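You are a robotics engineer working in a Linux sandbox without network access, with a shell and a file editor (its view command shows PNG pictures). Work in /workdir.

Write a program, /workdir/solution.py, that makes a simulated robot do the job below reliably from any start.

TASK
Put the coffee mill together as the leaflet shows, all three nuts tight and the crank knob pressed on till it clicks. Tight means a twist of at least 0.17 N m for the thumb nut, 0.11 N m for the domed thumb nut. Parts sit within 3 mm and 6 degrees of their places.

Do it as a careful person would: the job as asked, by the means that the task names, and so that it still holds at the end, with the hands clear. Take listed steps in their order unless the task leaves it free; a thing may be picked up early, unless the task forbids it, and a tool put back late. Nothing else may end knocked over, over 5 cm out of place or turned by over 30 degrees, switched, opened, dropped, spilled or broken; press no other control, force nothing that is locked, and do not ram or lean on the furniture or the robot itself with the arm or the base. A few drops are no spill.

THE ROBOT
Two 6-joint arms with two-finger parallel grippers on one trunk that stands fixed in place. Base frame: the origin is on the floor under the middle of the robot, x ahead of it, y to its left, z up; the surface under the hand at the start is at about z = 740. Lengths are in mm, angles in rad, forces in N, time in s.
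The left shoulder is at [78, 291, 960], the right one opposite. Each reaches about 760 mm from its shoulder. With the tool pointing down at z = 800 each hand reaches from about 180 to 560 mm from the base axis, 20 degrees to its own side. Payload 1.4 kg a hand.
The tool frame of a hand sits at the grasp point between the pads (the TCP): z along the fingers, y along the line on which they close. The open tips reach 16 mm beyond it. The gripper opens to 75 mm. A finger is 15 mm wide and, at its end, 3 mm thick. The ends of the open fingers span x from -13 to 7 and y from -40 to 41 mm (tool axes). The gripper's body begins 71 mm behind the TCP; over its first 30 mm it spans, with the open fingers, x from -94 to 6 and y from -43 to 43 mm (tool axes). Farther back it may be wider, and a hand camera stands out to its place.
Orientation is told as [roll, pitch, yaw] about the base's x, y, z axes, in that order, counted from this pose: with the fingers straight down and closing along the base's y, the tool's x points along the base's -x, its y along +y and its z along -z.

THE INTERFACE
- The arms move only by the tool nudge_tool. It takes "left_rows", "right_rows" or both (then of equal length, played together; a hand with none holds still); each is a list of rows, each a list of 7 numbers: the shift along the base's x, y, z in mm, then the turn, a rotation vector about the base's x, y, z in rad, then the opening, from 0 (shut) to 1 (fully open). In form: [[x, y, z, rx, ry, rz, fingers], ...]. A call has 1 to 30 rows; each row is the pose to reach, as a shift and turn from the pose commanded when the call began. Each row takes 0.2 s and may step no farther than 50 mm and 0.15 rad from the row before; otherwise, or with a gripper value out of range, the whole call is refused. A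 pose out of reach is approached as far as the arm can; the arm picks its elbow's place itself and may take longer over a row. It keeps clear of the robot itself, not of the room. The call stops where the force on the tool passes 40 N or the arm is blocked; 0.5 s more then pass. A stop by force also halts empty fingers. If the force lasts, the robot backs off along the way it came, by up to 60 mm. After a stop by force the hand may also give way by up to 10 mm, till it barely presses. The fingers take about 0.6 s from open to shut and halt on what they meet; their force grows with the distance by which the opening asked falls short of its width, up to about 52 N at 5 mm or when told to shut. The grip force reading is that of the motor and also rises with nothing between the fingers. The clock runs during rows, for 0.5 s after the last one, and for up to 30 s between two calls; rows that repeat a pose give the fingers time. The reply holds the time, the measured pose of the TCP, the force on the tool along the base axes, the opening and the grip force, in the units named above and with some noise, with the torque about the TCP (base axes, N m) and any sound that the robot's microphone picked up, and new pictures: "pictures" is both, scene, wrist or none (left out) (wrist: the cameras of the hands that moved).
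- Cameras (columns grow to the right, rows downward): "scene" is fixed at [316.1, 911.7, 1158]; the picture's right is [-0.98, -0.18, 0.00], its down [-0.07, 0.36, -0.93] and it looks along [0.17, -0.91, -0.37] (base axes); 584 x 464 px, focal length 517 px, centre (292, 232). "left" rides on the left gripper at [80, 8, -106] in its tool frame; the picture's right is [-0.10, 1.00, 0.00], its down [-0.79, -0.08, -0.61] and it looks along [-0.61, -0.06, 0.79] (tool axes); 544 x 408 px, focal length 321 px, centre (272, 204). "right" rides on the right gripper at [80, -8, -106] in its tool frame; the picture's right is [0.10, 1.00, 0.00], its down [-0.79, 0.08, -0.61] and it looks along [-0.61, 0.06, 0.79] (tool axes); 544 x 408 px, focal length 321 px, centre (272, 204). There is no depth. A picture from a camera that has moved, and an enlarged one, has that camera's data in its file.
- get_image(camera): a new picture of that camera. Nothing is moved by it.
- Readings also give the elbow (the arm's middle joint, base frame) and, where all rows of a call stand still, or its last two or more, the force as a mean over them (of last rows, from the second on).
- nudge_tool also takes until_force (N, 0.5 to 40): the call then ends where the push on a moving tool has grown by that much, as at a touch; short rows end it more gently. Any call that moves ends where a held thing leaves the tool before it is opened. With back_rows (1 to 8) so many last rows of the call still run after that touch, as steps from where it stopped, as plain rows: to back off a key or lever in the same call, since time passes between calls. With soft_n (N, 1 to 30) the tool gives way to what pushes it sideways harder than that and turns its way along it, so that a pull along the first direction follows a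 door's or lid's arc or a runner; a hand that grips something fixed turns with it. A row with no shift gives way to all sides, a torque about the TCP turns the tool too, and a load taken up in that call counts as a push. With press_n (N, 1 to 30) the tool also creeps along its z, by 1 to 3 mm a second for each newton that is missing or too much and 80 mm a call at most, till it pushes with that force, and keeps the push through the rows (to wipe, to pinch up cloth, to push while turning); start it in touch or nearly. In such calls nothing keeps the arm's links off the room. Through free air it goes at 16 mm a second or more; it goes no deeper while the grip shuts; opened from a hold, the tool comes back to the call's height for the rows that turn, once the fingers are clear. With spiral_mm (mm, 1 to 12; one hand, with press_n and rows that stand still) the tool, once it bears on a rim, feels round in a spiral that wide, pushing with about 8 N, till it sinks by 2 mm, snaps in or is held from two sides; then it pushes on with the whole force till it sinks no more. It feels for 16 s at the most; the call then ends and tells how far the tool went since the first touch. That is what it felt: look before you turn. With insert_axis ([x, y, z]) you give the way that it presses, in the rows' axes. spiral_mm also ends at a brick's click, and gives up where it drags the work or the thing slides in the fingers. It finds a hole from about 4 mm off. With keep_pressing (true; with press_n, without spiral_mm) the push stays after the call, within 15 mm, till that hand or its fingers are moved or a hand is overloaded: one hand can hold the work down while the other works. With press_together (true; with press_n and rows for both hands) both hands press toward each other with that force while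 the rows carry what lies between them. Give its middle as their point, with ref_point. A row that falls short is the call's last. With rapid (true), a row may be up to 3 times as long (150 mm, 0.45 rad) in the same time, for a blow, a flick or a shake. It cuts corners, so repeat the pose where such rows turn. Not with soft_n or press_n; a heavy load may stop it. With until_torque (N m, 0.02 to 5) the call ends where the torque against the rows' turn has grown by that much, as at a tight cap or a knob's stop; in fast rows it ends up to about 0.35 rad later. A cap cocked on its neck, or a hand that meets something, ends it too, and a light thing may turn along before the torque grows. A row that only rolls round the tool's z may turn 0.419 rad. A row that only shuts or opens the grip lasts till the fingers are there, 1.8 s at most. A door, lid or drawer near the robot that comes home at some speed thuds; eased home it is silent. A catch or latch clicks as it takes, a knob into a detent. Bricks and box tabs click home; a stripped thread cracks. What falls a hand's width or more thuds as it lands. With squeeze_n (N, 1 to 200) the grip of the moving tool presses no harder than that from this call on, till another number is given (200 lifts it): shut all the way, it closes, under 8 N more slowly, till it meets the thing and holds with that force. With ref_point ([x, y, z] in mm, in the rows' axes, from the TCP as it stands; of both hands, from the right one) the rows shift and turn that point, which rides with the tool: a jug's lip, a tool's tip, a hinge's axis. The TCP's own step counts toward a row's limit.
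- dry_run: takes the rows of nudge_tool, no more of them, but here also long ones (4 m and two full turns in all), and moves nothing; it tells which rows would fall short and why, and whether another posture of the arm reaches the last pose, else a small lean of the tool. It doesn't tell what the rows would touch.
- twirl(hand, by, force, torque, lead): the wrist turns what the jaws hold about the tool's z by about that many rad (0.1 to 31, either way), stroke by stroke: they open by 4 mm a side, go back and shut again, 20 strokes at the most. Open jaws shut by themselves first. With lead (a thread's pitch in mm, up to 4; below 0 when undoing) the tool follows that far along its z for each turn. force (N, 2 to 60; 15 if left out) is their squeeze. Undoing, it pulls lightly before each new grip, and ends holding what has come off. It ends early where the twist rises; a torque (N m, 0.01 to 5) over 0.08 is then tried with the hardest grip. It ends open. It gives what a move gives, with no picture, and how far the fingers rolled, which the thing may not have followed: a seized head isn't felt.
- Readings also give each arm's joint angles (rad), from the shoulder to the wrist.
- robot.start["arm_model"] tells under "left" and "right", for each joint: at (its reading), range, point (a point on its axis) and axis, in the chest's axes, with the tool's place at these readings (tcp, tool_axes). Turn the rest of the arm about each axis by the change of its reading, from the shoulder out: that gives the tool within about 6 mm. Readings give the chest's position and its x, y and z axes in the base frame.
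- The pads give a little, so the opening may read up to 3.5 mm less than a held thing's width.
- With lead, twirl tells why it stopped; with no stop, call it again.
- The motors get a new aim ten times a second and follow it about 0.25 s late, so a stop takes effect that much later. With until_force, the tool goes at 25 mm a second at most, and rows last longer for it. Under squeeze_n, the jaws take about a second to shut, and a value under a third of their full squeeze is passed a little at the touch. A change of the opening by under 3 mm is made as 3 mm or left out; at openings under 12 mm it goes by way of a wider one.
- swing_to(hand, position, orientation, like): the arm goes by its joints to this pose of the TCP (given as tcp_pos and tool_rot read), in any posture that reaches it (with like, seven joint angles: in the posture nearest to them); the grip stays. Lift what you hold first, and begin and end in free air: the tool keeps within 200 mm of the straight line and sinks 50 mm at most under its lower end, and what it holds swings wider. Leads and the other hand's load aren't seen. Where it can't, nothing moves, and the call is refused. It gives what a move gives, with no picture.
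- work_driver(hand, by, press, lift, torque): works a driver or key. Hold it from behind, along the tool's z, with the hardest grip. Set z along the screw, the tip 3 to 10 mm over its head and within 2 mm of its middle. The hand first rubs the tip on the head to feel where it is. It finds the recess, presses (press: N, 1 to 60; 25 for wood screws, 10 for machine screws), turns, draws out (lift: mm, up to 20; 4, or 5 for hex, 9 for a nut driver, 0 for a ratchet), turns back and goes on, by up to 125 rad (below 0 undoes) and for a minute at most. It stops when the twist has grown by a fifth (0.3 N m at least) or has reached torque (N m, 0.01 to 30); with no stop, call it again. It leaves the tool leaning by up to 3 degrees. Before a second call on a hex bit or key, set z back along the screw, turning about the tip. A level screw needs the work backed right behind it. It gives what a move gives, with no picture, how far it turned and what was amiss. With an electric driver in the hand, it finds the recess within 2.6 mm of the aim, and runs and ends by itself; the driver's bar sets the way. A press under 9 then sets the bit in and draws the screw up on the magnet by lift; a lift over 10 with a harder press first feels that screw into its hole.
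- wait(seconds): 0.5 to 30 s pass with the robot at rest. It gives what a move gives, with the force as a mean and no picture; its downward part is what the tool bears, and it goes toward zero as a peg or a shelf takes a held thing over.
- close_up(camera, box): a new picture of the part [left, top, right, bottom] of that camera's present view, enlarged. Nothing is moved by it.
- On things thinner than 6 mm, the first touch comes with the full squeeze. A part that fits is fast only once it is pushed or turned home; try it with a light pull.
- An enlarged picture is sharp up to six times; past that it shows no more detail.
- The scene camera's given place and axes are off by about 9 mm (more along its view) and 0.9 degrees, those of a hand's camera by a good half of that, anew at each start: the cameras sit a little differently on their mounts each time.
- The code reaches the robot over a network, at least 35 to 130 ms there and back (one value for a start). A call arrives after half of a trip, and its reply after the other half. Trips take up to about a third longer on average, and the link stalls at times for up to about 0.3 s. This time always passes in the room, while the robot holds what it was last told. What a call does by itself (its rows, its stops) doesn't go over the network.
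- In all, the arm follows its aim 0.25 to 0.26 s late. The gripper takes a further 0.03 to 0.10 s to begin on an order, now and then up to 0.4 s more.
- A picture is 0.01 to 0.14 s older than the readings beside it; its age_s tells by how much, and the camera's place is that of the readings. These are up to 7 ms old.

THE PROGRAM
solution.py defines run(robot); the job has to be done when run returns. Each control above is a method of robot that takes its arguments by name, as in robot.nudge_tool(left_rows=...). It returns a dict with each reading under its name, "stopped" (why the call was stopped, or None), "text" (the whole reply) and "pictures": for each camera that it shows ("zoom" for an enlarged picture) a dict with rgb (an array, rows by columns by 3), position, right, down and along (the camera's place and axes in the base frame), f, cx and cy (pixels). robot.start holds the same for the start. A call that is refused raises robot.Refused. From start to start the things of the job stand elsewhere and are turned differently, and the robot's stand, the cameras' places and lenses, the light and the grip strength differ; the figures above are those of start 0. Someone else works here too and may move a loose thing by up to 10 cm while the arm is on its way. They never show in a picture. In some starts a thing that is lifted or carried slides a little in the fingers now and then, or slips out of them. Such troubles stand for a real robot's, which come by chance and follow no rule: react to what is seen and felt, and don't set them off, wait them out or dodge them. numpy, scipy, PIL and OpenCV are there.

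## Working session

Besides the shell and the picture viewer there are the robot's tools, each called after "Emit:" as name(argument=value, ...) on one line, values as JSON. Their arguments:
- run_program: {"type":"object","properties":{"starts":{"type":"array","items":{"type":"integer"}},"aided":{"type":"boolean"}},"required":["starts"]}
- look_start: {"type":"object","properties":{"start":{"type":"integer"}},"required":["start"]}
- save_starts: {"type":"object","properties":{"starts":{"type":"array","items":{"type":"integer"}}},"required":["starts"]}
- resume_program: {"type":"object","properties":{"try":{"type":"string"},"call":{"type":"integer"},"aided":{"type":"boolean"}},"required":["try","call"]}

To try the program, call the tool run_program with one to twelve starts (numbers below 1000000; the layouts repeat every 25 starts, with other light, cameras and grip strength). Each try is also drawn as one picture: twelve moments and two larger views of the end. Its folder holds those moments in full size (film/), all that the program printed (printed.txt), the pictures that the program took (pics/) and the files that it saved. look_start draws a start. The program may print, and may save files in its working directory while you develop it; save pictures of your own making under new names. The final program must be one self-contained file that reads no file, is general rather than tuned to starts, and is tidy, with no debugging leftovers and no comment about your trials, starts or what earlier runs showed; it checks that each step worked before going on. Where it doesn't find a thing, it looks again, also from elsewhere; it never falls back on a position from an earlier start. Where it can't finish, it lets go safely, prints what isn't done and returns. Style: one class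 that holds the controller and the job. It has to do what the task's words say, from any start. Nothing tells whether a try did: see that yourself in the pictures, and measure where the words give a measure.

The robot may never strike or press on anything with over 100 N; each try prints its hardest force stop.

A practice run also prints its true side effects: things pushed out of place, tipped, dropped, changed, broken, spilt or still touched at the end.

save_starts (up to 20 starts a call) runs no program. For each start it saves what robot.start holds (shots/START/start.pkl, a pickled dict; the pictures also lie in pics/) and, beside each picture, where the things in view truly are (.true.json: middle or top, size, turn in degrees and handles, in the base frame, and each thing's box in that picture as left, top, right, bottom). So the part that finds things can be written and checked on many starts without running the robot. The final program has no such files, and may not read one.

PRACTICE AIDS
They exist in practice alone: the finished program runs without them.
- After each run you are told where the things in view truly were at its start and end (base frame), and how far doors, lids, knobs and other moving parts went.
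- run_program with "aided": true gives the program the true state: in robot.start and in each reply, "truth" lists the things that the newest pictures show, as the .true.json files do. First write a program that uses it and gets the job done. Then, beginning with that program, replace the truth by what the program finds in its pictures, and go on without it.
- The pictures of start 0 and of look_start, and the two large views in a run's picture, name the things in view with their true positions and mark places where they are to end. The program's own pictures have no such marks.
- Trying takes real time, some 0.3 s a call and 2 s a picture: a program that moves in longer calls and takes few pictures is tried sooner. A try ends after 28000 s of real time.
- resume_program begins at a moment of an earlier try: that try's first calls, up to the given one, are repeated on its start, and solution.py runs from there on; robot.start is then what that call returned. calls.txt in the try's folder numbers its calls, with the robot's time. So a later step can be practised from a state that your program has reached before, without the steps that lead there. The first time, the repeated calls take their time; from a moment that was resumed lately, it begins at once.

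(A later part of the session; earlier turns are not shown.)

```bash
cd /workdir; cat src/g_carry.py
```

```text
    # ------------------------------------------------------------ choosing grasps and places

    def ease(self, arm, pose, opening, cloud):
        """How well a pose of the hand suits the arm, keeps off the cloud and sees the table; -inf if it will not do."""
        angles, room = self.solve(arm, pose)
        low, spot, eye = pose[2, 3] < 850, np.r_[pose[:2, 3], TABLE + 5], carry(pose, arm.mount[:3, 3])
        gap = self.clearance(arm, pose, opening, cloud) if room > 0.07 and not (low and behind_platform(spot, eye)) else -1
        if gap < 4:
            return -math.inf
        return min(gap, 12) + 20 * min(room, 0.3) - abs(angles[5]) - 6 * (low and crosses(spot, eye, cloud))

    def judge(self, thing, cloud):
        """A function that rates each arm with each grasp for a list of the thing's poses, on top of earlier ratings."""
        grasps, known = GRIPS[thing.kind].grasps, {}

        def worst(arm, grasp, poses):
            least = math.inf
            for pose in poses:
                hand = pose @ grasp.pose
                key = arm.side, (hand.round(2) + 0.0).tobytes()
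                if key not in known:
                    known[key] = self.ease(arm, hand, grasp.opening, cloud)
                least = min(least, known[key])
                if least == -math.inf:
                    break
            return least - grasp.handicap / 2

        def rate(poses, earlier=0.0):
            ratings = np.zeros((2, len(grasps))) + earlier
            for side, index in zip(*np.nonzero(ratings > -math.inf)):
                ratings[side, index] += worst(self.arms[side], grasps[index], poses)
            return ratings

        return rate

    def choose(self, scores):
        """The index of the best score, or None; after setbacks, good scores take turns."""
        scores = np.asarray(scores)
        scores = scores + self.dice.normal(size=scores.shape) * min(self.setbacks, 2)
        return np.unravel_index(scores.argmax(), scores.shape) if scores.max() > -math.inf else None

    def foreseen(self, name, site):
        """Points on all that will be about when a part is due, if the case stands at the site by then."""
        earlier = [self.things[other] for other in list(FITTINGS)[:list(FITTINGS).index(name)]]
        return np.concatenate([self.cloud(self.things[name], *earlier)]
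                              + [carry(site @ FITTINGS[other.name].seat, other.shape.skin) for other in earlier])

    def prospects(self, thing, site):
        """The ratings for taking a part when it is due, and those for then fitting it in each of its turns."""
        judge = self.judge(thing, self.foreseen(thing.name, site))
        taking = judge(lift_from(upright(thing.pose)))
        return taking, np.array([judge(way, taking) for way in ways_in(thing.name, site)])

    def site_for(self, thing):
        """Where the case will stand when the part is due."""
        return self.sites.get('dock' if thing.name == 'drawer' else 'site', upright(self.things['case'].pose))

    def free_places(self, thing):
        """For each of the free spots out of the case's way, the handiest first, a thing's poses there."""
        shape, tree = thing.shape, cKDTree(self.cloud(thing)[:, :2])
        turns = np.array([turn(2, yaw) @ shift(*-shape.middle[:2]) for yaw in FITTINGS['case'].turns])
        spots = level_grid(WHOLE_TABLE, TABLE, 12).reshape(-1, 3)
        inner = min((shape.high - shape.low)[:2]) / 2
        spots = spots[(self.on_bench(spots) > 0) & (tree.query(spots[:, :2])[0] > inner + 12)]
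        rims = spots[:, None, None] + [carry(pose, shape.outline) for pose in turns]
        gaps = np.where((self.on_bench(rims) > -25) & (rims[..., 0] > 182) & (rims[..., 0] < self.back - 10),
                        tree.query(rims[..., :2])[0], 0)
        for name, zone in (('dock', DOCK_ZONE[:1] if thing.name == 'drawer' else DOCK_ZONE), ('site', SITE_ZONE)):
            if name in self.sites and not (name == 'site' and thing.name == 'drawer'):
                gaps[in_zone(zone, self.sites[name], rims, 4)] = 0
        gaps = gaps.min(2)
        reach = np.linalg.norm((spots - self.arms[0].foot[:3, 3])[:, :2], axis=1)
        costs = (np.maximum(reach - 400, 0) + 0.3 * np.linalg.norm(spots - thing.pose[:3, 3], axis=1)
                 - 4 * np.minimum(gaps.max(1), 45))
        kept = []
        for index in np.argsort(costs):
            if gaps[index].max() > 14 and all(length(spots[index] - spot) > 30 for spot in kept):
                kept.append(spots[index])
                yield shift(*spots[index]) @ turns[gaps[index] > 14]

    def on_bench(self, points):
        """How far inside the stretch of table that the parts were found on the points lie."""
        return -(points[..., :2] @ self.bench[:, :2].T + self.bench[:, 2]).max(-1)

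    def easiest(self, arm, ways, opening, cloud):
        """The index of the best of several ways, each a list of hand poses; early ones are preferred."""
        index = self.choose([min(self.ease(arm, pose, opening, cloud) for pose in way) - 0.25 * rank
                             for rank, way in enumerate(ways)])
        return index and index[0]

    # ------------------------------------------------------------ carrying

    def holding(self, arm, pose):
        """The hand's pose that puts the held thing at this one."""
        return pose @ inverse(arm.grasp)

    def withdraw(self, arm):
        """Leave a tight place by the way that was noted on going in."""
        if arm.retreat is not None:
            retreat, arm.retreat = arm.retreat, None
            self.go(arm, retreat, 8)

    def grips(self, arm, width):
        return max(1.5, width - 6) < arm.opening < width + 4

    def pick(self, arm, thing, grasp):
        self.park(self.other(arm))
        self.travel(arm, raised(upright(thing.pose) @ grasp.pose, 45), grasp.opening)
        self.review(arm)
        self.locate(arm, thing)
        if thing.kind in ('hopper', 'crank') and thing.host is None:
            self.check_turn(arm, thing)
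        pose = upright(thing.pose)
        goal = raised(pose @ grasp.pose, 0 if thing.host else max(0.0, 0.5 - GRIPS[thing.kind].tip))
        arm.retreat = raised(goal, 45)
        self.go(arm, raised(goal, 20), 8)
        self.arrive(arm, goal)
        self.grip(arm, 0, squeeze_n=200)
        if not self.grips(arm, grasp.width):
            self.grip(arm, grasp.opening)
            raise Setback(f'the fingers missed the {thing.name}')
        arm.held, arm.grip, arm.origin = thing, grasp, (pose, thing.host)
        arm.grasp = inverse(self.hand(arm)) @ pose
        arm.retreat = shift(max(0.0, 180 - carry(pose, thing.shape.outline)[:, 0].min())) @ arm.retreat
        self.bear(arm, sum(WEIGHTS.get(member.kind, 0.1) for member in self.family(thing)))
        self.withdraw(arm)
        self.sight_held(arm)

    def let_go(self, arm, pose, host=None, lift=45):
        """Open the fingers on a thing that now stands at this pose, and lift the hand off it."""
        self.bear(arm, 0.0)
        thing, arm.held, arm.retreat = arm.held, None, raised(self.hand(arm), lift)
        self.put(thing, pose, host)
        self.grip(arm, arm.grip.opening)
        self.withdraw(arm)

    def set_down(self, arm, pose, host=None):
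        thing = arm.held
        self.travel(arm, self.holding(arm, raised(pose, 40)))
        with contextlib.suppress(Setback):
            self.sight_held(arm)
        arm.retreat = self.hand(arm)
        self.go(arm, self.holding(arm, raised(pose, 8)), 8)
        self.go(arm, self.holding(arm, raised(pose, -4 if thing.kind == 'case' else -2)), 3, touching=True)
        self.let_go(arm, pose, host)
        self.locate(arm, thing)

    def plan_relay(self, thing):
        """The arm, the grasp and a free spot from which a part can then be fitted with a steep hand; or None."""
        rule, site = GRIPS[thing.kind], self.site_for(thing)
        now, later = self.judge(thing, self.cloud(thing)), self.judge(thing, self.foreseen(thing.name, site))
        taking = now(lift_from(upright(thing.pose)))
        onward = np.max([later(way, np.where(rule.good, 0, -math.inf)) for way in ways_in(thing.name, site)], 0)
        options = []
        for tried, poses in enumerate(self.free_places(thing)):
            if len(options) == 4 or options and tried > 10:
                break
            if any(scores.max() > -math.inf and length((poses[0] - arm.foot)[:2, 3]) < 620
                   for arm, scores in zip(self.arms, taking)):
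                seconds = [later(lift_from(pose), onward).max() for pose in poses]
                scores = np.array([now(lift_from(pose), taking + second) for pose, second in zip(poses, seconds)])
                index = self.choose(scores)
                if index:
                    options.append((scores[index] - 1.5 * len(options), poses[index[0]], *index[1:]))
        if options:
            _, pose, side, grasp = max(options, key=lambda option: option[0])
            return self.arms[side], rule.grasps[grasp], pose

    def relay(self, thing):
        plan = self.plan_relay(thing)
        if plan is None:
            raise Setback(f'there is no free spot for the {thing.name}')
        arm, grasp, pose = plan
        self.pick(arm, thing, grasp)
        self.set_down(arm, pose)

    def fetch(self, thing):
        """Pick a part up so that it can be fitted; returns the arm and the part's turn on its seat."""
        rule = GRIPS[thing.kind]
        for relayed in (False, True):
            scores = self.prospects(thing, upright(self.things['case'].pose))[1] - awkwardness(thing.name)
            if relayed or thing.host or self.setbacks % 2 or scores[..., rule.good].max() > -math.inf:
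                index = self.choose(scores)
                if index:
                    self.pick(self.arms[index[1]], thing, rule.grasps[index[2]])
                    return self.arms[index[1]], FITTINGS[thing.name].turns[index[0]]
            if relayed or thing.host:
                raise Setback(f'neither hand can take the {thing.name} to its seat')
            self.relay(thing)

    # ------------------------------------------------------------ standing the case where both hands can work

    def in_the_way(self, pose, zone):
        return [thing for thing in self.loose() if thing.name != 'case'
                and in_zone(zone, pose, carry(thing.pose, thing.shape.outline)).any()]

    def movable(self):
        """The names of the loose parts that a hand can take as things are."""
        return {thing.name for thing in self.loose() if thing.kind in GRIPS
                and self.judge(thing, self.cloud(thing))(lift_from(upright(thing.pose))).max() > -math.inf}

    def rank_places(self, places, zone, movable, cleared=()):
        """Of the (cost, pose) places, those that the case could get, by their cost with the clearing added."""
        ranked = []
        for cost, pose in places:
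            if pose is self.things['case'].pose or (self.on_bench(pose[:3, 3]) > 25
                                                    and carry(pose, SHAPES['case'].outline)[:, 0].max() < self.back):
                things = self.in_the_way(pose, zone)
                if zone is DOCK_ZONE:
                    things = [thing for thing in things
                              if thing.name != 'drawer' or thing in self.in_the_way(pose, zone[:1])]
                if all(thing.name in movable for thing in things):
                    cost += sum(0.7 + (thing.shape.reach / 45) ** 2 for thing in things if thing.name not in cleared)
                    ranked.append((cost + 0.3 * self.setbacks * self.dice.random(), pose))
        return [upright(pose) for _, pose in sorted(ranked, key=lambda place: place[0])]

    def case_move(self, start, goal, zone):
        """The ratings for carrying the case between two poses, once the zone at the goal is cleared."""
        case = self.things['case']
        if self.same_place(start, goal):
            return np.zeros(1)
        judge = self.judge(case, self.cloud(case, *self.in_the_way(goal, zone)))
        return judge([raised(start, 60), raised(start, 5), raised(goal, 60), raised(goal, 5)])

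    def same_place(self, a, b):
        return length((a - b)[:2, 3]) < 6 and abs(wrapped(yaw_of(a) - yaw_of(b))) < 3 * DEG

    def site_flaws(self, site, movable, enough):
        """How many steps could not be done with the case at the site; the count stops once it is enough."""
        case, seat = self.things['case'], FITTINGS['drawer'].seat
        cloud = np.r_[self.cloud(*self.parts()), carry(site, case.shape.skin)]
        end = crank_end(site @ FITTINGS['crank'].seat @ turn(1, 6 * DEG))
        flaws = 2 * sum(self.easiest(self.arms[1], [[end @ pose, end @ pose @ shift(z=-50)] for pose in poses],
                                     opening, cloud) is None for poses, opening in ((CRANK_CAGES, 50), (KNOB_PINCHES, 70)))
        flaws += 0.5 * (self.push_for(site @ seat, np.eye(4), cloud) is None)
        if flaws < enough and self.things['drawer'].host:
            flaws += 9 * (self.case_move(upright(case.pose), site, SITE_ZONE).max() == -math.inf)
        for thing in self.parts():
            if flaws < enough and thing.name not in movable | {'case', 'drawer'} and not thing.lost:
                taking, giving = self.prospects(thing, site)
                flaws += (giving if thing.host else taking).max() == -math.inf
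        return flaws

    def choose_site(self, movable):
        """A pose for the case at which the left hand reaches the spindle's top and the right hand the crank."""
        case = self.things['case']

        def strain(pose):
            left, right = (length((pose - arm.foot)[:2, 3]) for arm in self.arms)
            return max((left - 335) / 42, (right - 520) / 60, abs(wrapped(yaw_of(pose) + 110 * DEG)) / 0.55, 0)

        poses = [standing(x, y, TABLE, yaw * DEG) for x in range(320, 441, 12) for y in range(50, 221, 12)
                 for yaw in range(-134, -85, 8)]
        places = [(strain(pose) ** 2 + (pose is not case.pose), pose) for pose in poses + [case.pose]
                  if strain(pose) < 1]
        tried, best, least = [], None, 9
        for site in self.rank_places(places, SITE_ZONE, movable):
            if least and len(tried) < 25 and all(
                    length(twist_between(site, other) * (1, 1, 1, 0, 0, 120)) > 25 for other in tried):
                tried.append(site)
                flaws = self.site_flaws(site, movable, least)
                if flaws < least:
                    best, least = site, flaws
        if best is None:
            raise Setback('there is no place for the case that both hands reach')
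        return best

    def choose_dock(self, site, movable):
        """A pose for the case, on its way to the site, at which the drawer can be put in."""
        case, drawer = self.things['case'], self.things['drawer']
        places = [(0, case.pose), (0.2, site)] + [
            (1.2 + length((x, y)) / 200, standing(*near[:2, 3] + (x, y), TABLE, yaw * DEG))
            for near in (case.pose, site) for x in range(-60, 61, 20) for y in range(-60, 61, 20)
            for yaw in range(0, 360, 15)]
        cleared = {thing.name for thing in self.in_the_way(site, SITE_ZONE)} - {'drawer'}
        for dock in self.rank_places(places, DOCK_ZONE, movable, cleared):
            cloud = np.r_[self.cloud(case, drawer, *self.in_the_way(dock, DOCK_ZONE)), carry(dock, case.shape.skin)]
            giving = self.judge(drawer, cloud)(ways_in('drawer', dock)[0], np.where(GRIPS['drawer'].good, 0, -math.inf))
            if (giving.max() > -math.inf and self.push_for(dock @ FITTINGS['drawer'].seat, DRAWER_END, cloud)
                    and self.case_move(upright(case.pose), dock, DOCK_ZONE).max() > -math.inf
                    and self.case_move(dock, site, SITE_ZONE).max() > -math.inf and self.drawer_reaches(dock, site)):
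                return dock
        raise Setback('there is no place for the case with room for the drawer')

    def drawer_reaches(self, dock, site):
        """Whether the drawer can be brought to a case at the dock, if need be by way of a free spot."""
        case, drawer = self.things['case'], self.things['drawer']
        self.sites = {'site': site, 'dock': dock}
        if drawer in self.in_the_way(dock, DOCK_ZONE[:1]):
            return self.plan_relay(drawer) is not None
        now, case.pose = case.pose, dock
        reaches = (self.prospects(drawer, dock)[1][..., GRIPS['drawer'].good].max() > -math.inf
                   or self.plan_relay(drawer) is not None)
        case.pose = now
        return reaches

    def stand_case(self, goal, zone, things):
        """Put the given things out of the way, and the case at the goal."""
        case = self.things['case']
        for thing in things:
            self.relay(thing)
        if not self.same_place(case.pose, goal):
            index = self.choose(self.case_move(upright(case.pose), goal, zone))
            if index is None:
                raise Setback('neither hand can carry the case')
            self.pick(self.arms[index[0]], case, GRIPS['case'].grasps[index[1]])
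            self.set_down(self.arms[index[0]], goal)

    def dock_case(self):
        movable = self.movable()
        site = self.choose_site(movable)
        dock = self.choose_dock(site, movable)
        under = self.in_the_way(dock, DOCK_ZONE[:1])
        self.stand_case(dock, DOCK_ZONE, [thing for thing in self.in_the_way(dock, DOCK_ZONE)
                                          if thing.name != 'drawer' or thing in under])

    def settle_case(self):
        """Stand the case at its site, having moved the parts that would be under it or hard to get at."""
        movable = self.movable()
        site = self.choose_site(movable)
        self.sites = {'site': site}
        near = self.in_the_way(site, SITE_ZONE)
        self.stand_case(site, SITE_ZONE, [
            thing for thing in self.loose() if thing in near or thing.name in movable - {'case'}
            and self.judge(thing, self.foreseen(thing.name, site))(lift_from(upright(thing.pose))).max() == -math.inf])
        self.sites = {}
```

```bash
cd /workdir; cat src/h_fit.py
```

```text
    # ------------------------------------------------------------ the drawer

    def put_drawer_in(self):
        """Rest a corner on the sill, lead it in and against the jamb, straighten the drawer, and push it on loosely."""
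        case, drawer, seat = self.things['case'], self.things['drawer'], FITTINGS['drawer'].seat
        self.dock_case()
        arm, _ = self.fetch(drawer)

        def at(depth, aside=0.0, yaw=0.0, height=-1.5):
            back = standing(aside, 62 + depth, height, yaw * DEG) @ shift(y=-62)
            return self.holding(arm, case.pose @ seat @ DRAWER_START @ back)

        self.travel(arm, at(0, height=45))
        for side in (1, -1, 1):
            self.sight_held(arm)
            self.locate(arm, case)
            arm.retreat = at(-4, height=8)
            self.go(arm, at(7.5, -3 * side, 7 * side, 9), 6)
            for depth, aside, yaw, height in ((7.5, -3, 7, -1.5), (14.5, -3, 7, -1.5), (14.5, 3, 7, -1.5),
                                              (15.5, 2.5, 0, -1.5), (42, 0, 0, 0)):
                self.go(arm, at(depth, aside * side, yaw * side, height), 2, touching=True)
            self.locate(arm, case, 30)
            arm.retreat = at(-4, height=8)
            depth = self.offset(arm, case.pose @ seat @ DRAWER_START)[1]
            if depth > 27:
                self.bear(arm, 0.0)
                self.go(arm, at(depth, height=-4), 4, opening=arm.grip.width + 8, touching=True, rest=3)
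                self.go(arm, at(depth + 25, height=1), 3, touching=True)
                self.go(arm, at((DRAWER_END - DRAWER_START)[1, 3] + 8, height=2), 3, touching=True)
                self.go(arm, at((DRAWER_END - DRAWER_START)[1, 3], height=2), 3, touching=True)
                self.let_go(arm, case.pose @ seat @ DRAWER_END, case)
                self.sight_drawer(arm)
                return
            self.withdraw(arm)
        raise Setback('the drawer does not go into the case')

    def sight_drawer(self, arm):
        """See where the case is, and how far the drawer stands out of it."""
        case, drawer, seat = self.things['case'], self.things['drawer'], FITTINGS['drawer'].seat
        pose = self.sight(arm, case, 30)
        if pose is not None:
            self.put(case, pose)
        pose = self.sight_among(arm, drawer, [case.pose @ seat @ drawn_out(gap) for gap in range(0, 81, 4)],
                                (1, 3, 1, 0.02, 0.005, 0.015))
        if pose is not None:
            self.put(drawer, case.pose @ seat @ drawn_out(max(0.0, -(inverse(case.pose @ seat) @ pose)[1, 3])), case)
        self.locate(arm, case, 30)
        return -(drawer.seat - seat)[1, 3]

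    def push_for(self, home, start, cloud):
        """The arm and the pose of its fingers that best push the drawer from `start` to its home, or None."""
        ways = [[place @ shift(*DRAWER_KNOB) @ pose for place in (raised(home @ start @ shift(y=-12), 45),
                                                                  home @ start @ shift(y=-12), home)]
                for pose in DRAWER_PUSHES]
        for arm in self.arms:
            index = self.easiest(arm, ways, 0, cloud)
            if index is not None:
                return arm, DRAWER_PUSHES[index]

    def shut_drawer(self):
        """Push the drawer home by its knob, unless it shows shut."""
        case, drawer, seat = self.things['case'], self.things['drawer'], FITTINGS['drawer'].seat
        gap = -(drawer.seat - seat)[1, 3]
        push = self.push_for(upright(case.pose) @ seat, shift(y=-gap), self.cloud(drawer))
        if push is None:
            raise Setback('neither hand can push the drawer')
        arm, pose = push

        def at(gap):
            return shift(*carry(case.pose @ seat, carry(drawn_out(gap), DRAWER_KNOB))) @ turn(2, yaw_of(case.pose)) @ pose

        self.park(self.other(arm))
        self.travel(arm, raised(at(gap + 12), 45), 0)
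        for pushes in range(3):
            gap = self.sight_drawer(arm)
            if gap < (2.5 if pushes else 1.2):
                return
            self.travel(arm, raised(at(gap + 12), 40))
            arm.retreat = raised(at(gap + 12), 45)
            self.go(arm, at(gap + 12), 6)
            self.follow(arm, [raised(at(out), 1) for out in np.arange(gap + 10, -8, -2.5)], touching=True, rest=2)
            self.put(drawer, case.pose @ seat, case)
            self.go(arm, at(12), 4)
            arm.retreat = raised(at(12), 45)
            self.withdraw(arm)
        raise Setback('the drawer does not shut')

    # ------------------------------------------------------------ setting a part on its seat

    def sight_mill(self, arm, thing):
        """The pose of the case or of a fitted part, as close looks from the case upward show it."""
        if thing.host is None:
            self.locate(arm, thing)
            return thing.pose
        base = self.sight_mill(arm, thing.host)
        if thing.kind == 'crank':
            return self.sight_crank(arm, base)
        pose = self.sight(arm, thing, 5)
        if pose is None:
            return thing.pose
        if not self.things['crank'].host:
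            self.put(thing, thing.host.pose @ standing(*thing.seat[:3, 3], yaw_of(inverse(thing.host.pose) @ pose)), thing.host)
        return pose

    def sight_crank(self, arm, spindle):
        """See how the crank, and the spindle with it, has swung, and how it droops."""
        crank = self.things['crank']
        hub, droop = spindle @ shift(*crank.seat[:3, 3]), turn(1, (4.5 if self.things['dome'].done else 9) * DEG)
        for sweep in (np.arange(-18, 19, 3), np.arange(21, 340, 3)):
            pose = self.sight_among(arm, crank, [hub @ turn(2, yaw_of(crank.seat) + angle * DEG) @ droop for angle in sweep],
                                    (1.5, 1.5, 1.5, 0.03, 0.02, 0.04))
            if pose is not None:
                self.put(crank.host, crank.host.pose @ turn(2, yaw_of(pose) - yaw_of(crank.pose)), crank.host.host)
                self.put(crank, crank.host.pose @ standing(*crank.seat[:3, 3], yaw_of(crank.seat))
                         @ turn(1, np.clip(-pose[2, 0], 0, 0.18)), crank.host)
                return pose
        raise Setback('the crank does not show')

    def look_down(self, thing, views):
        """See the mill with the empty left hand, from the best of the poses in the thing's frame."""
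        left, right = self.arms
        index = self.easiest(left, [[upright(thing.pose) @ view] for view in views], 70, self.cloud())
        self.park(right)
        self.travel(left, upright(thing.pose) @ views[index or 0], 70)
        self.sight_mill(left, thing)

    def offset(self, arm, pose):
        """Where the held thing is, in the frame of a pose."""
        return (inverse(pose) @ self.hand(arm) @ arm.grasp)[:3, 3]

    def slide_on(self, arm, mouth, way, tilt):
        """Set the held part tilted on its peg, slide it till the hole catches, and stand it up; tells if it sank."""
        def at(height, along, share=1.0):
            lean = Rotation.from_rotvec(np.cross(way, (0, 0, tilt * share))).as_matrix()
            return self.holding(arm, mouth @ placed(way * along + (0, 0, height), lean))

        self.go(arm, at(10, -5), 6)
        self.go(arm, at(3, -3), 3)
        for above, height in ((3, -2), (-2, -4), (-4, -6)):
            self.follow(arm, [at((above + height) / 2, -3), at(height, -3)], touching=True)
            top = self.offset(arm, mouth)[2]
            if top > height + 1.2:
                break
        for near, far in ((-3, 5), (5, 10), (10, 15)):
            self.follow(arm, [at(height, along) for along in np.linspace(near, far, 6)[1:]], touching=True)
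            place = self.offset(arm, mouth)
            if place @ way > 0.5 or place[2] < top - 1.5:
                break
        caught = place @ way + 3
        self.follow(arm, [at(height - 2 * share, far + (caught - far) * share, 1 - share)
                          for share in np.linspace(0, 1, 8)[1:]], touching=True)
        self.follow(arm, [at(height - 2 - 2 * share, caught - 4 * share, 0) for share in (1 / 3, 2 / 3, 1)],
                    touching=True)
        return self.offset(arm, mouth)[2] < np.clip(top, -1.5, 1) - 2.5

    def enter(self, arm, mouth, trial):
        """Start the held part on its host, if need be by sliding it on; tells whether that may have worked."""
        tilt = FITTINGS[arm.held.name].tilt or (10 * DEG if trial and arm.held.kind != 'spindle' else 0)
        way = np.r_[STUDS[0][1], -STUDS[0][0], 0] if arm.held.kind == 'hopper' else inverse(arm.grasp)[:3, 1] * (1, 1, 0)
        mouth = mouth @ shift(*np.cross(way, (0, 0, (0, 0, 1.5, -1.5, 3, -3)[trial])) / length(way))
        cloud = self.cloud(arm.held)
        for sign in ((1, -1), (-1, 1))[trial % 2] if tilt else ():
            way = sign * way / length(way)
            leaning = mouth @ placed((0, 0, 0), Rotation.from_rotvec(np.cross(way, (0, 0, tilt))).as_matrix())
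            if all(self.clearance(arm, self.holding(arm, raised(leaning, height)), arm.opening, cloud) > 2
                   for height in (0, 10)):
                return self.slide_on(arm, mouth, way, tilt)
            way = sign * way
        self.go(arm, self.holding(arm, mouth @ shift(z=4)), 4)
        return True

    def lower(self, arm, goal, twist):
        """Lower the held part to the goal, circling and twisting it where it sticks; tells if it got there."""
        def height():
            return self.offset(arm, goal)[2]

        before = math.inf
        while 2 < height() < before - 2:
            before = height()
            aim = max(-2, before - 9)
            self.go(arm, self.holding(arm, goal @ shift(z=aim)), 3, touching=True)
            for radius in (2, 3.5):
                if height() > max(aim + 3.5, 2):
                    press = min(aim + 3, height() - 4)
                    self.follow(arm, [self.holding(arm, goal @ standing(
                        radius * math.cos(angle), radius * math.sin(angle), press, twist * math.sin(0.62 * angle)))
                        for angle in np.arange(12) * 1.12] + [self.holding(arm, goal @ shift(z=press))], touching=True)
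        place = self.offset(arm, goal)
        return place[2] < 3.5 and length(place[:2]) < 4.5

    def caught(self, arm):
        """Whether the held nut has started on its thread: then it does not follow a light pull."""
        start = self.hand(arm)
        self.go(arm, raised(start, 9), 3, touching=True, rest=2)
        if self.hand(arm)[2, 3] > start[2, 3] + 3.5:
            return False
        self.go(arm, start, 3, touching=True)
        return True

    def fit(self, thing):
        """Fetch a part, set it on its seat, and see that it is there."""
        rule = FITTINGS[thing.name]
        host = self.things[rule.host]
        seat = inverse(FITTINGS[rule.host].seat) @ rule.seat
        if thing.kind == 'hopper':
            self.look_down(host, CASE_VIEWS)
        arm, spin = self.fetch(thing)
        self.travel(arm, self.holding(arm, host.pose @ seat @ standing(0, 0, rule.over + HOVER, spin)))
        way_out = self.hand(arm)
        if rule.over > rule.mouth:
            self.go(arm, raised(way_out, rule.mouth - rule.over), 10)
        for trial in range(6):
            arm.retreat = way_out
            self.sight_held(arm)
            goal = self.sight_mill(arm, host) @ seat @ turn(2, spin)
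            arm.retreat = self.holding(arm, goal @ shift(z=rule.mouth + HOVER))
            twist = {'crank': 0.1 + 0.1 * trial, 'hopper': 0.015}.get(thing.kind, 0.0)
            if (self.enter(arm, goal @ shift(z=rule.mouth), trial) and self.lower(arm, goal @ shift(z=rule.rest), twist)
                    or rule.torque and self.caught(arm)):
                break
            self.withdraw(arm)
        else:
            arm.retreat = way_out
            raise Setback(f'the {thing.name} does not go on')
        thing.turned, thing.fitted = 0.0, True
        settled = shift(z=rule.rest) if rule.torque else turn(1, 8 * DEG) if thing.kind == 'crank' else np.eye(4)
        self.let_go(arm, host.pose @ seat @ settled, host, max(45, rule.over + HOVER - rule.rest))
        self.confirm(arm, thing)

    def rise(self, arm, thing):
        """How far above its supposed place a part shows on the mill; None if it does not show."""
        place = self.sight_mill(arm, thing.host) @ thing.seat
        pose = self.sight(arm, thing, 4)
        if pose is None or length((pose - place)[:3, 3]) > 4.5:
            pose = self.sight_among(arm, thing, [raised(place, z) for z in np.arange(-6, FITTINGS[thing.name].mouth + 4, 3)],
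                                    (1.5, 1.5, 2, 0.05, 0.05, 0.05))
        return None if pose is None else (pose - place)[2, 3]

    def confirm(self, arm, thing):
        """See that a part sits on the mill; one that has stuck on the way down will be fitted anew."""
        rise = self.rise(arm, thing)
        if rise is None or rise > 4.5:
            self.look_down(thing, PART_VIEWS)
            rise = self.rise(self.arms[0], thing)
        if rise is None:
            self.lose(thing)
            raise Setback(f'the {thing.name} does not show on the mill')
        if rise > 4.5:
            thing.done, thing.fitted = False, thing.turned > 0
            self.put(thing, raised(thing.pose, 0 if thing.fitted else rise), thing.host)
            raise Setback(f'the {thing.name} sits too high')

    # ------------------------------------------------------------ the nuts

    def free_arc(self, arm, poses, opening, cloud):
        """The widest range of yaws through which the open hand can turn about the poses' axis."""
        pose = poses[0]
        swing = math.atan2(*(pose - arm.foot)[1::-1, 3]) - yaw_of(pose)
        yaws = swing + np.arange(-2.2, 2.2, 0.05)
        grasp = pinch(0, 0)
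        free = [all(self.clearance(arm, pose @ turn(2, yaw) @ grasp, opening, cloud) > 3 and
                    self.solve(arm, pose @ turn(2, yaw) @ grasp)[1] > 0.1 for pose in poses) for yaw in yaws]
        runs = [[yaw for yaw, _ in run] for good, run in itertools.groupby(zip(yaws, free), lambda pair: pair[1]) if good]
        run = max(runs, key=len, default=[])
        if len(run) < 12:
            raise Setback('the hand has no room to turn')
        return run[0], run[-1]

    def tighten(self, thing):
        """Run a nut down its thread stroke by stroke, and draw it tight with the hardest grip."""
        arm, rule, grip = self.arms[0], FITTINGS[thing.name], GRIPS[thing.kind]
        opening, seat = grip.width + 12, inverse(FITTINGS[rule.host].seat) @ rule.seat

        def level(axis):
            """The place of the fingertips, which follow the nut down."""
            return standing(*carry(axis, (0, 0, grip.tip + rule.rest * max(0, 1 - thing.turned / THREAD_TURNS))))

        def arc(start, end, press=0.0):
            return [raised(level(axis), -press) @ pinch(0, 0, yaw)
                    for yaw in np.linspace(start, end, 2 + int(abs(end - start) / 0.25))[1:]]

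        if thing.kind == 'dome':
            self.take_crank(CRANK_CAGES, 50)
            self.grip(self.arms[1], 24)
        else:
            self.park(self.arms[1])
        axis = thing.host.pose @ seat
        low, high = self.free_arc(arm, [standing(*carry(axis, (0, 0, grip.tip + z))) for z in (3, 35)], opening,
                                  np.r_[self.cloud(thing), self.partner_cloud(arm)])
        self.travel(arm, raised(level(axis), 28) @ pinch(0, 0, high), opening)
        axis = self.sight_mill(arm, thing.host) @ seat
        arm.retreat = raised(level(axis), 28) @ pinch(0, 0, high)
        self.arrive(arm, level(axis) @ pinch(0, 0, high))
        seated, limit = False, max(thing.turned + 2, THREAD_TURNS + 1.5)
        while not thing.done:
            hard = seated or thing.turned > limit
            self.grip(arm, 0, squeeze_n=200 if hard else 30)
            if not self.grips(arm, grip.width):
                raise Setback(f'the {thing.name} is not between the fingers')
            yaw, end, enough = high, max(low, high - 0.7) if hard else low, rule.torque if hard else 0.18
            while yaw > end and (yaw == high or arm.twist < enough):
                step = min(yaw - end, 0.04 if hard else max(0.6, (THREAD_TURNS - 0.8 - thing.turned) * 2 * math.pi))
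                self.follow(arm, arc(yaw, yaw - step, 1.2), touching=True, rest=3 if hard else 2, rapid=True)
                yaw, thing.turned = yaw - step - 1e-9, thing.turned + step / (2 * math.pi)
            seated, thing.done = arm.twist > 0.18, hard and arm.twist >= enough
            self.grip(arm, opening)
            if hard and not seated and thing.turned > limit:
                raise Setback(f'the {thing.name} does not draw tight')
            self.follow(arm, arc(yaw, high), rapid=True)
        self.put(thing, thing.host.pose @ seat, thing.host)
        self.withdraw(arm)
        if thing.kind == 'dome':
            self.grip(self.arms[1], 50)
            self.withdraw(self.arms[1])
        self.confirm(arm, thing)

    # ------------------------------------------------------------ the crank and its knob

    def take_crank(self, poses, opening, swing=0.0):
        """Bring the right hand's open fingers round the crank's end from the side, so that they can swing it."""
        arm, crank = self.arms[1], self.things['crank']
        ends = [crank_end(crank.pose @ turn(2, angle)) for angle in (0, swing)]
        index = self.easiest(arm, [[end @ pose @ shift(z=back) for end in ends for back in (0, -50)] for pose in poses],
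                             opening, np.r_[self.cloud(crank), self.partner_cloud(arm)])
        if index is None:
            raise Setback('the right hand cannot reach the crank')
        self.travel(arm, ends[0] @ poses[index] @ shift(z=-50), opening)
        goal = crank_end(self.sight_mill(arm, crank)) @ poses[index]
        arm.retreat = goal @ shift(z=-50)
        self.go(arm, goal @ shift(z=-30), 8)
        self.go(arm, goal, 5)

    def ease_crank(self, swing):
        """Swing the pinched crank, lift it level, and let it sink gently on to its bearing."""
        arm, crank = self.arms[1], self.things['crank']
        hub, hand = standing(*crank.pose[:3, 3]), self.hand(arm)
        shares = np.linspace(0, 1, 5 + int(abs(swing) / 0.04))[1:]
        swings = [hub @ turn(2, swing * share) @ inverse(hub) for share in shares]
        self.follow(arm, [raised(move @ hand, 9 * share) for move, share in zip(swings, shares)], touching=True)
        arm.retreat = raised(swings[-1] @ arm.retreat, 4)
        self.put(crank.host, swings[-1] @ crank.host.pose, crank.host.host)
        for opening in (45, 49, 53, 58, 70):
            self.grip(arm, opening)
        self.withdraw(arm)

    def press_knob(self):
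        """Squeeze the knob and the crank together till they click, and point the crank as the leaflet shows."""
        left, right = self.arms
        case, crank, knob = (self.things[name] for name in ('case', 'crank', 'knob'))
        for _ in range(4):
            self.look_down(crank, CRANK_VIEWS)
            error = wrapped(yaw_of(case.pose) - yaw_of(crank.pose))
            crank.done = abs(error) < 3 * DEG
            if knob.done and crank.done:
                return
            swing = np.clip(error, -0.35, 0.35) * 0.7 ** self.setbacks
            self.park(left)
            self.take_crank(KNOB_PINCHES, 70, swing)
            for squeeze in (15, 25, 35, 200):
                knob.done |= 'snap' in (self.grip(right, 0, squeeze_n=squeeze).get('heard') or '')
                if knob.done:
                    break
            if right.opening < 30:
                raise Setback('the knob is not on the crank')
            self.ease_crank(swing)
        raise Setback('the crank does not stay pointed' if knob.done else 'the knob does not click')
```

```bash
cd /workdir; cat src/i_job.py src/dev.py; cat exp/full.py; cat tools/b.sh
```

```text
    # ------------------------------------------------------------ the job

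    def recover(self):
        """Get both hands empty and into free air; what they hold goes back to where it was taken."""
        for arm in self.arms:
            if arm.held:
                self.grip(arm, 0, squeeze_n=200)
                if not self.grips(arm, arm.grip.width):
                    self.lose(arm.held)
                    arm.held, arm.weight = None, 0.0
            elif arm.retreat is not None and arm.asked < arm.opening + 1:
                self.grip(arm, arm.opening + 14)
            self.withdraw(arm)
            if arm.held:
                self.set_down(arm, *arm.origin)

    def attempt(self, thing, step):
        """Do a step of the job; after a setback, tidy up, find what has got lost, and try again."""
        for self.setbacks in range(12):
            self.shyness *= 0.6 if self.setbacks else 0
            try:
                self.recover()
                if self.disturbed or thing.lost:
                    self.search()
                return step(thing)
            except Setback as setback:
                print(f'{thing.name}: {setback}')
        raise Setback(f'the {thing.name} could not be dealt with')

    def finish_drawer(self, drawer):
        if drawer.host is None:
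            self.put_drawer_in()
        self.shut_drawer()
        drawer.done = True

    def finish_case(self, case):
        before = case.pose
        self.settle_case()
        if self.setbacks or not self.same_place(before, case.pose):
            self.shut_drawer()
        case.done = True

    def finish_part(self, thing):
        rule = FITTINGS[thing.name]
        if thing.fitted:
            self.look_down(thing, PART_VIEWS)
            self.confirm(self.arms[0], thing)
        else:
            self.fit(thing)
        if rule.torque:
            self.tighten(thing)
        elif thing.kind == 'knob':
            self.press_knob()
        thing.done = True

    def build(self):
        try:
            self.survey()
            self.attempt(self.things['drawer'], self.finish_drawer)
            self.attempt(self.things['case'], self.finish_case)
            for thing in self.parts()[2:]:
                self.attempt(thing, self.finish_part)
        except Setback as setback:
            print(f'Giving up: {setback}.')
        self.tidy_up()
        left = [name for name in FITTINGS if name not in self.things or not self.things[name].done]
        print('Not done: ' + ', '.join(left) + '.' if left else 'The coffee mill is put together.')

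    def abandon(self, arm):
        """Lower what the hand holds straight down till it bears on something, and leave it there."""
        height = (self.hand(arm) @ arm.grasp)[2, 3] - TABLE
        with contextlib.suppress(Setback):
            self.go(arm, raised(self.hand(arm), -height), 5, touching=True, until_force=18)
        self.let_go(arm, self.hand(arm) @ arm.grasp)

    def tidy_up(self):
        """Leave both hands empty and clear of the work."""
        for self.setbacks in range(4):
            self.shyness = 0.0
            try:
                for arm in self.arms:
                    if arm.held and self.setbacks > 1:
                        self.abandon(arm)
                self.recover()
                for arm in self.arms:
                    self.park(arm)
                return
            except Setback as setback:
                print(f'tidying up: {setback}')


def run(robot):
    MillBuilder(robot).build()


# ================= dev harness =================
import pickle, time, os, re, traceback
import sys, types
sys.modules['devmod']=types.ModuleType('devmod'); sys.modules['devmod'].Record=Record; Record.__module__='devmod'
np.set_printoptions(precision=1,suppress=True,linewidth=190)
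TN={'coffee mill case':'case','mill drawer':'drawer','grinding ring':'ring','spindle':'spindle','hopper':'hopper','hopper lid':'lid','bush':'bush','setting wheel':'wheel','crank':'crank','washer':'washer','thumb nut':'nut','domed thumb nut':'dome','crank knob':'knob'}
def tpose(t):
    T=standing(*t['centre'][:2],t['foot_top_z'][0],t['yaw']*DEG)
    return T@shift(-41.6,0,0) if t['name']=='crank' else T
def ps(T): return f"({T[0,3]:.1f},{T[1,3]:.1f},{T[2,3]:.1f} y{yaw_of(T)/DEG:.1f} t{T[0,2]/DEG:.1f},{T[1,2]/DEG:.1f})"
def hs(T): return f"({T[0,3]:.0f},{T[1,3]:.0f},{T[2,3]:.0f} y{math.atan2(-T[0,1],T[1,1])/DEG:.0f} p{math.acos(min(1,-T[2,2]))/DEG:.0f})"
def drawn(view,items,others=()):
    im=view.rgb[...,::-1].copy()
    for p in outline(view,items,np.eye(4),others,7).pixels: cv2.circle(im,(int(p[0]*16-8),int(p[1]*16-8)),12,(0,255,0),-1,cv2.LINE_AA,4)
    return im
def packed(p): return {**p,'rgb':cv2.imencode('.png',np.asarray(p['rgb']))[1]}
LOG=[None]
class Dev(MillBuilder):
    n=0; t=0; depth=0; quiet=False
    def __init__(s,robot):
        s.truth={}; super().__init__(robot); s.note(robot.start); s.cpu=time.process_time()
    def log(s,*a):
        if LOG[0] is None: LOG[0]=open('log.txt','a')
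        print(f'[{s.n} {s.t:.0f}s]'+' '*s.depth,*a,file=LOG[0],flush=True)
    def note(s,r):
        seen={}
        for t in r.get('truth') or ():
            if t['name'] in TN: seen.setdefault(TN[t['name']],{})[tuple(t['centre'])]=t
        for k,v in seen.items(): s.truth[k]=(s.n,list(v.values()))
    def tr(s,name):
        n,l=s.truth.get(name.split()[-1],(0,[]))
        return f'T@{s.n-n}'+''.join(f"({t['centre'][0]:.0f},{t['centre'][1]:.0f},{t['foot_top_z'][0]:.0f} y{t['yaw']:.0f} t{t['tilt']:.0f})" for t in l)
    def call(s,control,**a):
        try: r=super().call(control,**a)
        except Setback as e: s.log('REFUSED',e); raise
        s.n+=1; s.t=r.get('time_s',s.t); s.last={k:v for k,v in r.items() if k!='pictures'}; s.note(r)
        extra=[l for l in r['text'].split('\n') if not re.match(r'(left|right)_|time_s|chest|(left|right) joints allow|truth',l) and l.strip()] if control not in('close_up','get_image','dry_run') else []
        if r.get('stopped') or extra: s.log('!!',control,r.get('stopped'),str(extra)[:300])
        return r
    def save(s,tag):
        d={k:v for k,v in vars(s).items() if k!='robot'}; st=getattr(s,'start0',None) or s.robot.start
        d['start0']={'pictures':{k:{**p,'rgb':np.zeros_like(p['rgb'])} for k,p in st['pictures'].items()}}
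        pickle.dump(d,open(f'ck_{s.n:04d}_{tag}.pkl','wb'))
    @classmethod
    def load(c,robot,fn):
        s=c.__new__(c); vars(s).update(pickle.load(open(fn,'rb')))
        class R:
            start=s.start0
            def __getattr__(self,k): return getattr(robot,k)
        s.robot=R(); return s
    def sight_among(s,arm,thing,poses,spread):
        p=super().sight_among(arm,thing,poses,spread)
        s.log('scan',arm.side[0],thing.name,p is not None and (ps(p),(inverse(thing.host.pose)@p)[:3,3]),s.tr(thing.name))
        if s.lastview is not None: cv2.imwrite(f'v{s.n:04d}_scan_{thing.kind}.jpg',drawn(s.lastview,[(sh,(thing.pose if p is None else p)@q) for sh,q in s.body(thing)],s.scenery(thing)),[1,80])
        s.lastview=None; return p
    def look_at(s,*a):
        v=super().look_at(*a); Dev.lastview=v; vars(s).pop('lastview',None); return v
    def match(s,view,thing,radius,spread,widths=(4,3,2,.8),starts=24):
        f=super().match(view,thing,radius,spread,widths,starts)
        if len(widths)==4:
            d=twist_between(thing.pose,f.pose)*[1,1,1,57,57,57]
            s.log('see',view.arm.side[0],thing.name+('*' if view.arm.held is thing else ''),f'{f.support:.2f}/{f.count}','d',d,ps(f.pose),s.tr(thing.name))
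            cv2.imwrite(f'v{s.n:04d}_{thing.kind}.jpg',drawn(view,[(sh,f.pose@p) for sh,p in s.body(thing)],s.scenery(thing)),[1,80])
        elif len(widths)==2 and f.count>=20 and f.support<.5:
            s.log('review',thing.name,f'{f.support:.2f}/{f.count}',ps(thing.pose),s.tr(thing.name))
            cv2.imwrite(f'v{s.n:04d}_review_{thing.kind}.jpg',drawn(view,s.scenery()),[1,80])
        return f
    def find(s,t,views):
        r=super().find(t,views); s.log('find',t.name,'/'.join(f'{x*100:.0f}' for x in sorted([x[0] for x in r],reverse=True)[:3]),'LOST' if t.lost else '',ps(t.pose),s.tr(t.name)); return r
    def take_stock(s,views):
        s.keep(views,'survey'); super().take_stock(views)
    def keep(s,views,tag):
        st=s.robot.start
        pickle.dump(dict(start={**{k:v for k,v in st.items() if k!='pictures'},'pictures':{k:packed(p) for k,p in st['pictures'].items()}},truth=[t for n,l in s.truth.values() for t in l]+(st.get('truth') or []),
            log=[dict(side=v.arm.side,pic=packed(v.picture),push=v.push,opening=v.opening) for v in views]),open(tag+'.pkl','wb'))
    def look(s,arm,picture=None):
        picture=picture or s.call('get_image',camera=arm.side)['pictures'][arm.side]
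        v=super().look(arm,picture); v.picture=picture; return v
    def attempt(s,thing,step):
        s.save(thing.name.replace(' ','')); s.log('=====',thing.name,f'cpu {time.process_time()-s.cpu:.0f}')
        def logged(t):
            try: return step(t)
            except Setback as e: s.log('SETBACK',thing.name,e,'<',' '.join(f.name for f in traceback.extract_tb(e.__traceback__)[1:] if f.name!='wrapper')); raise
        return super().attempt(thing,logged)
    def follow(s,arm,poses,**k):
        r=super().follow(arm,poses,**k)
        if k.get('rapid') and k.get('touching'): s.log('stroke',f'Tz {arm.twist} op {arm.opening}',hs(s.hand(arm)))
        return r
    def withdraw(s,arm):
        if not(arm.held and arm.retreat is not None): return super().withdraw(arm)
        goal=s.solve(arm,arm.retreat)[0]; super().withdraw(arm); w=arm.weight; arm.weight=1; p=s.sag(arm,arm.aim); arm.weight=w
        s.log('weigh',arm.held.kind,w,'miss',(goal-s.angles(arm))*1e3,'perN',p*1e3)
    def sight_held(s,arm):
        super().sight_held(arm); s.scenery(); s.log('held',ps(arm.held.pose))
    def offset(s,arm,pose):
        o=super().offset(arm,pose)
        if getattr(s,'lastoff',None)!=s.n: s.log('at',o)
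        s.lastoff=s.n; return o
    def grip(s,arm,opening,**k):
        r=super().grip(arm,opening,**k)
        if opening==0 and k.get('squeeze_n')!=30: s.log('grip',arm.side[0],k,arm.opening,hs(s.hand(arm)))
        return r
    def scene(s,p,r=110):
        c=s.robot.start['pictures']['scene']; Y=np.array([c['right'],c['down'],c['along']])@(np.array(p)-c['position']); u,v=Y[:2]/Y[2]*c['f']+[c['cx'],c['cy']]; w=r*c['f']/Y[2]
        s.call('close_up',camera='scene',box=[int(max(0,u-w*1.26)),int(max(0,v-w)),int(min(584,u+w*1.26)),int(min(464,v+w))])
def traced(name,show=None,result=None):
    def wrapper(s,*a,**k):
        if show: s.log(name,show(s,*a,**k))
        s.depth+=1
        try: r=getattr(MillBuilder,name)(s,*a,**k)
        finally: s.depth-=1
        if result: s.log(name,'->',result(r))
        return r
    setattr(Dev,name,wrapper)
traced('pick',lambda s,arm,t,g:f'{arm.side} {t.name} {hs(t.pose@g.pose)}')
traced('set_down',lambda s,arm,p,h=None:ps(p))
traced('let_go',lambda s,arm,*a:hs(s.hand(arm)))
traced('relay',lambda s,t:t.name)
traced('search',lambda s:[t.name for t in s.things.values() if t.lost])
traced('choose_site',None,ps); traced('choose_dock',None,ps)
traced('slide_on',lambda s,arm,m,w,t:f'{w} {hs(s.hand(arm))}',str); traced('lower',lambda s,*a:'',str)
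traced('caught',None,str); traced('rise',None,lambda r:r and round(r,1)); traced('sight_drawer',None,lambda r:round(r,1)); traced('free_arc',None,lambda r:np.array(r)/DEG)
for name in('shut_drawer','tighten','take_crank','press_knob','confirm','tidy_up','put_drawer_in'): traced(name,lambda s,*a:'')
def run(robot):
    s=Dev(robot)
    try: s.build()
    except Exception: s.log('CRASH',traceback.format_exc()); print(traceback.format_exc()[-600:])
    s.log('END',f'cpu {time.process_time()-s.cpu:.0f}'); s.scene(s.things['case'].pose[:3,3]+(0,0,110),130); s.log(*[n+s.tr(n) for n in s.truth])
#!/bin/bash
# b.sh extra.py : dev build
cd /workdir; cat src/[a-z]_*.py src/dev.py "$@" > solution.py
```

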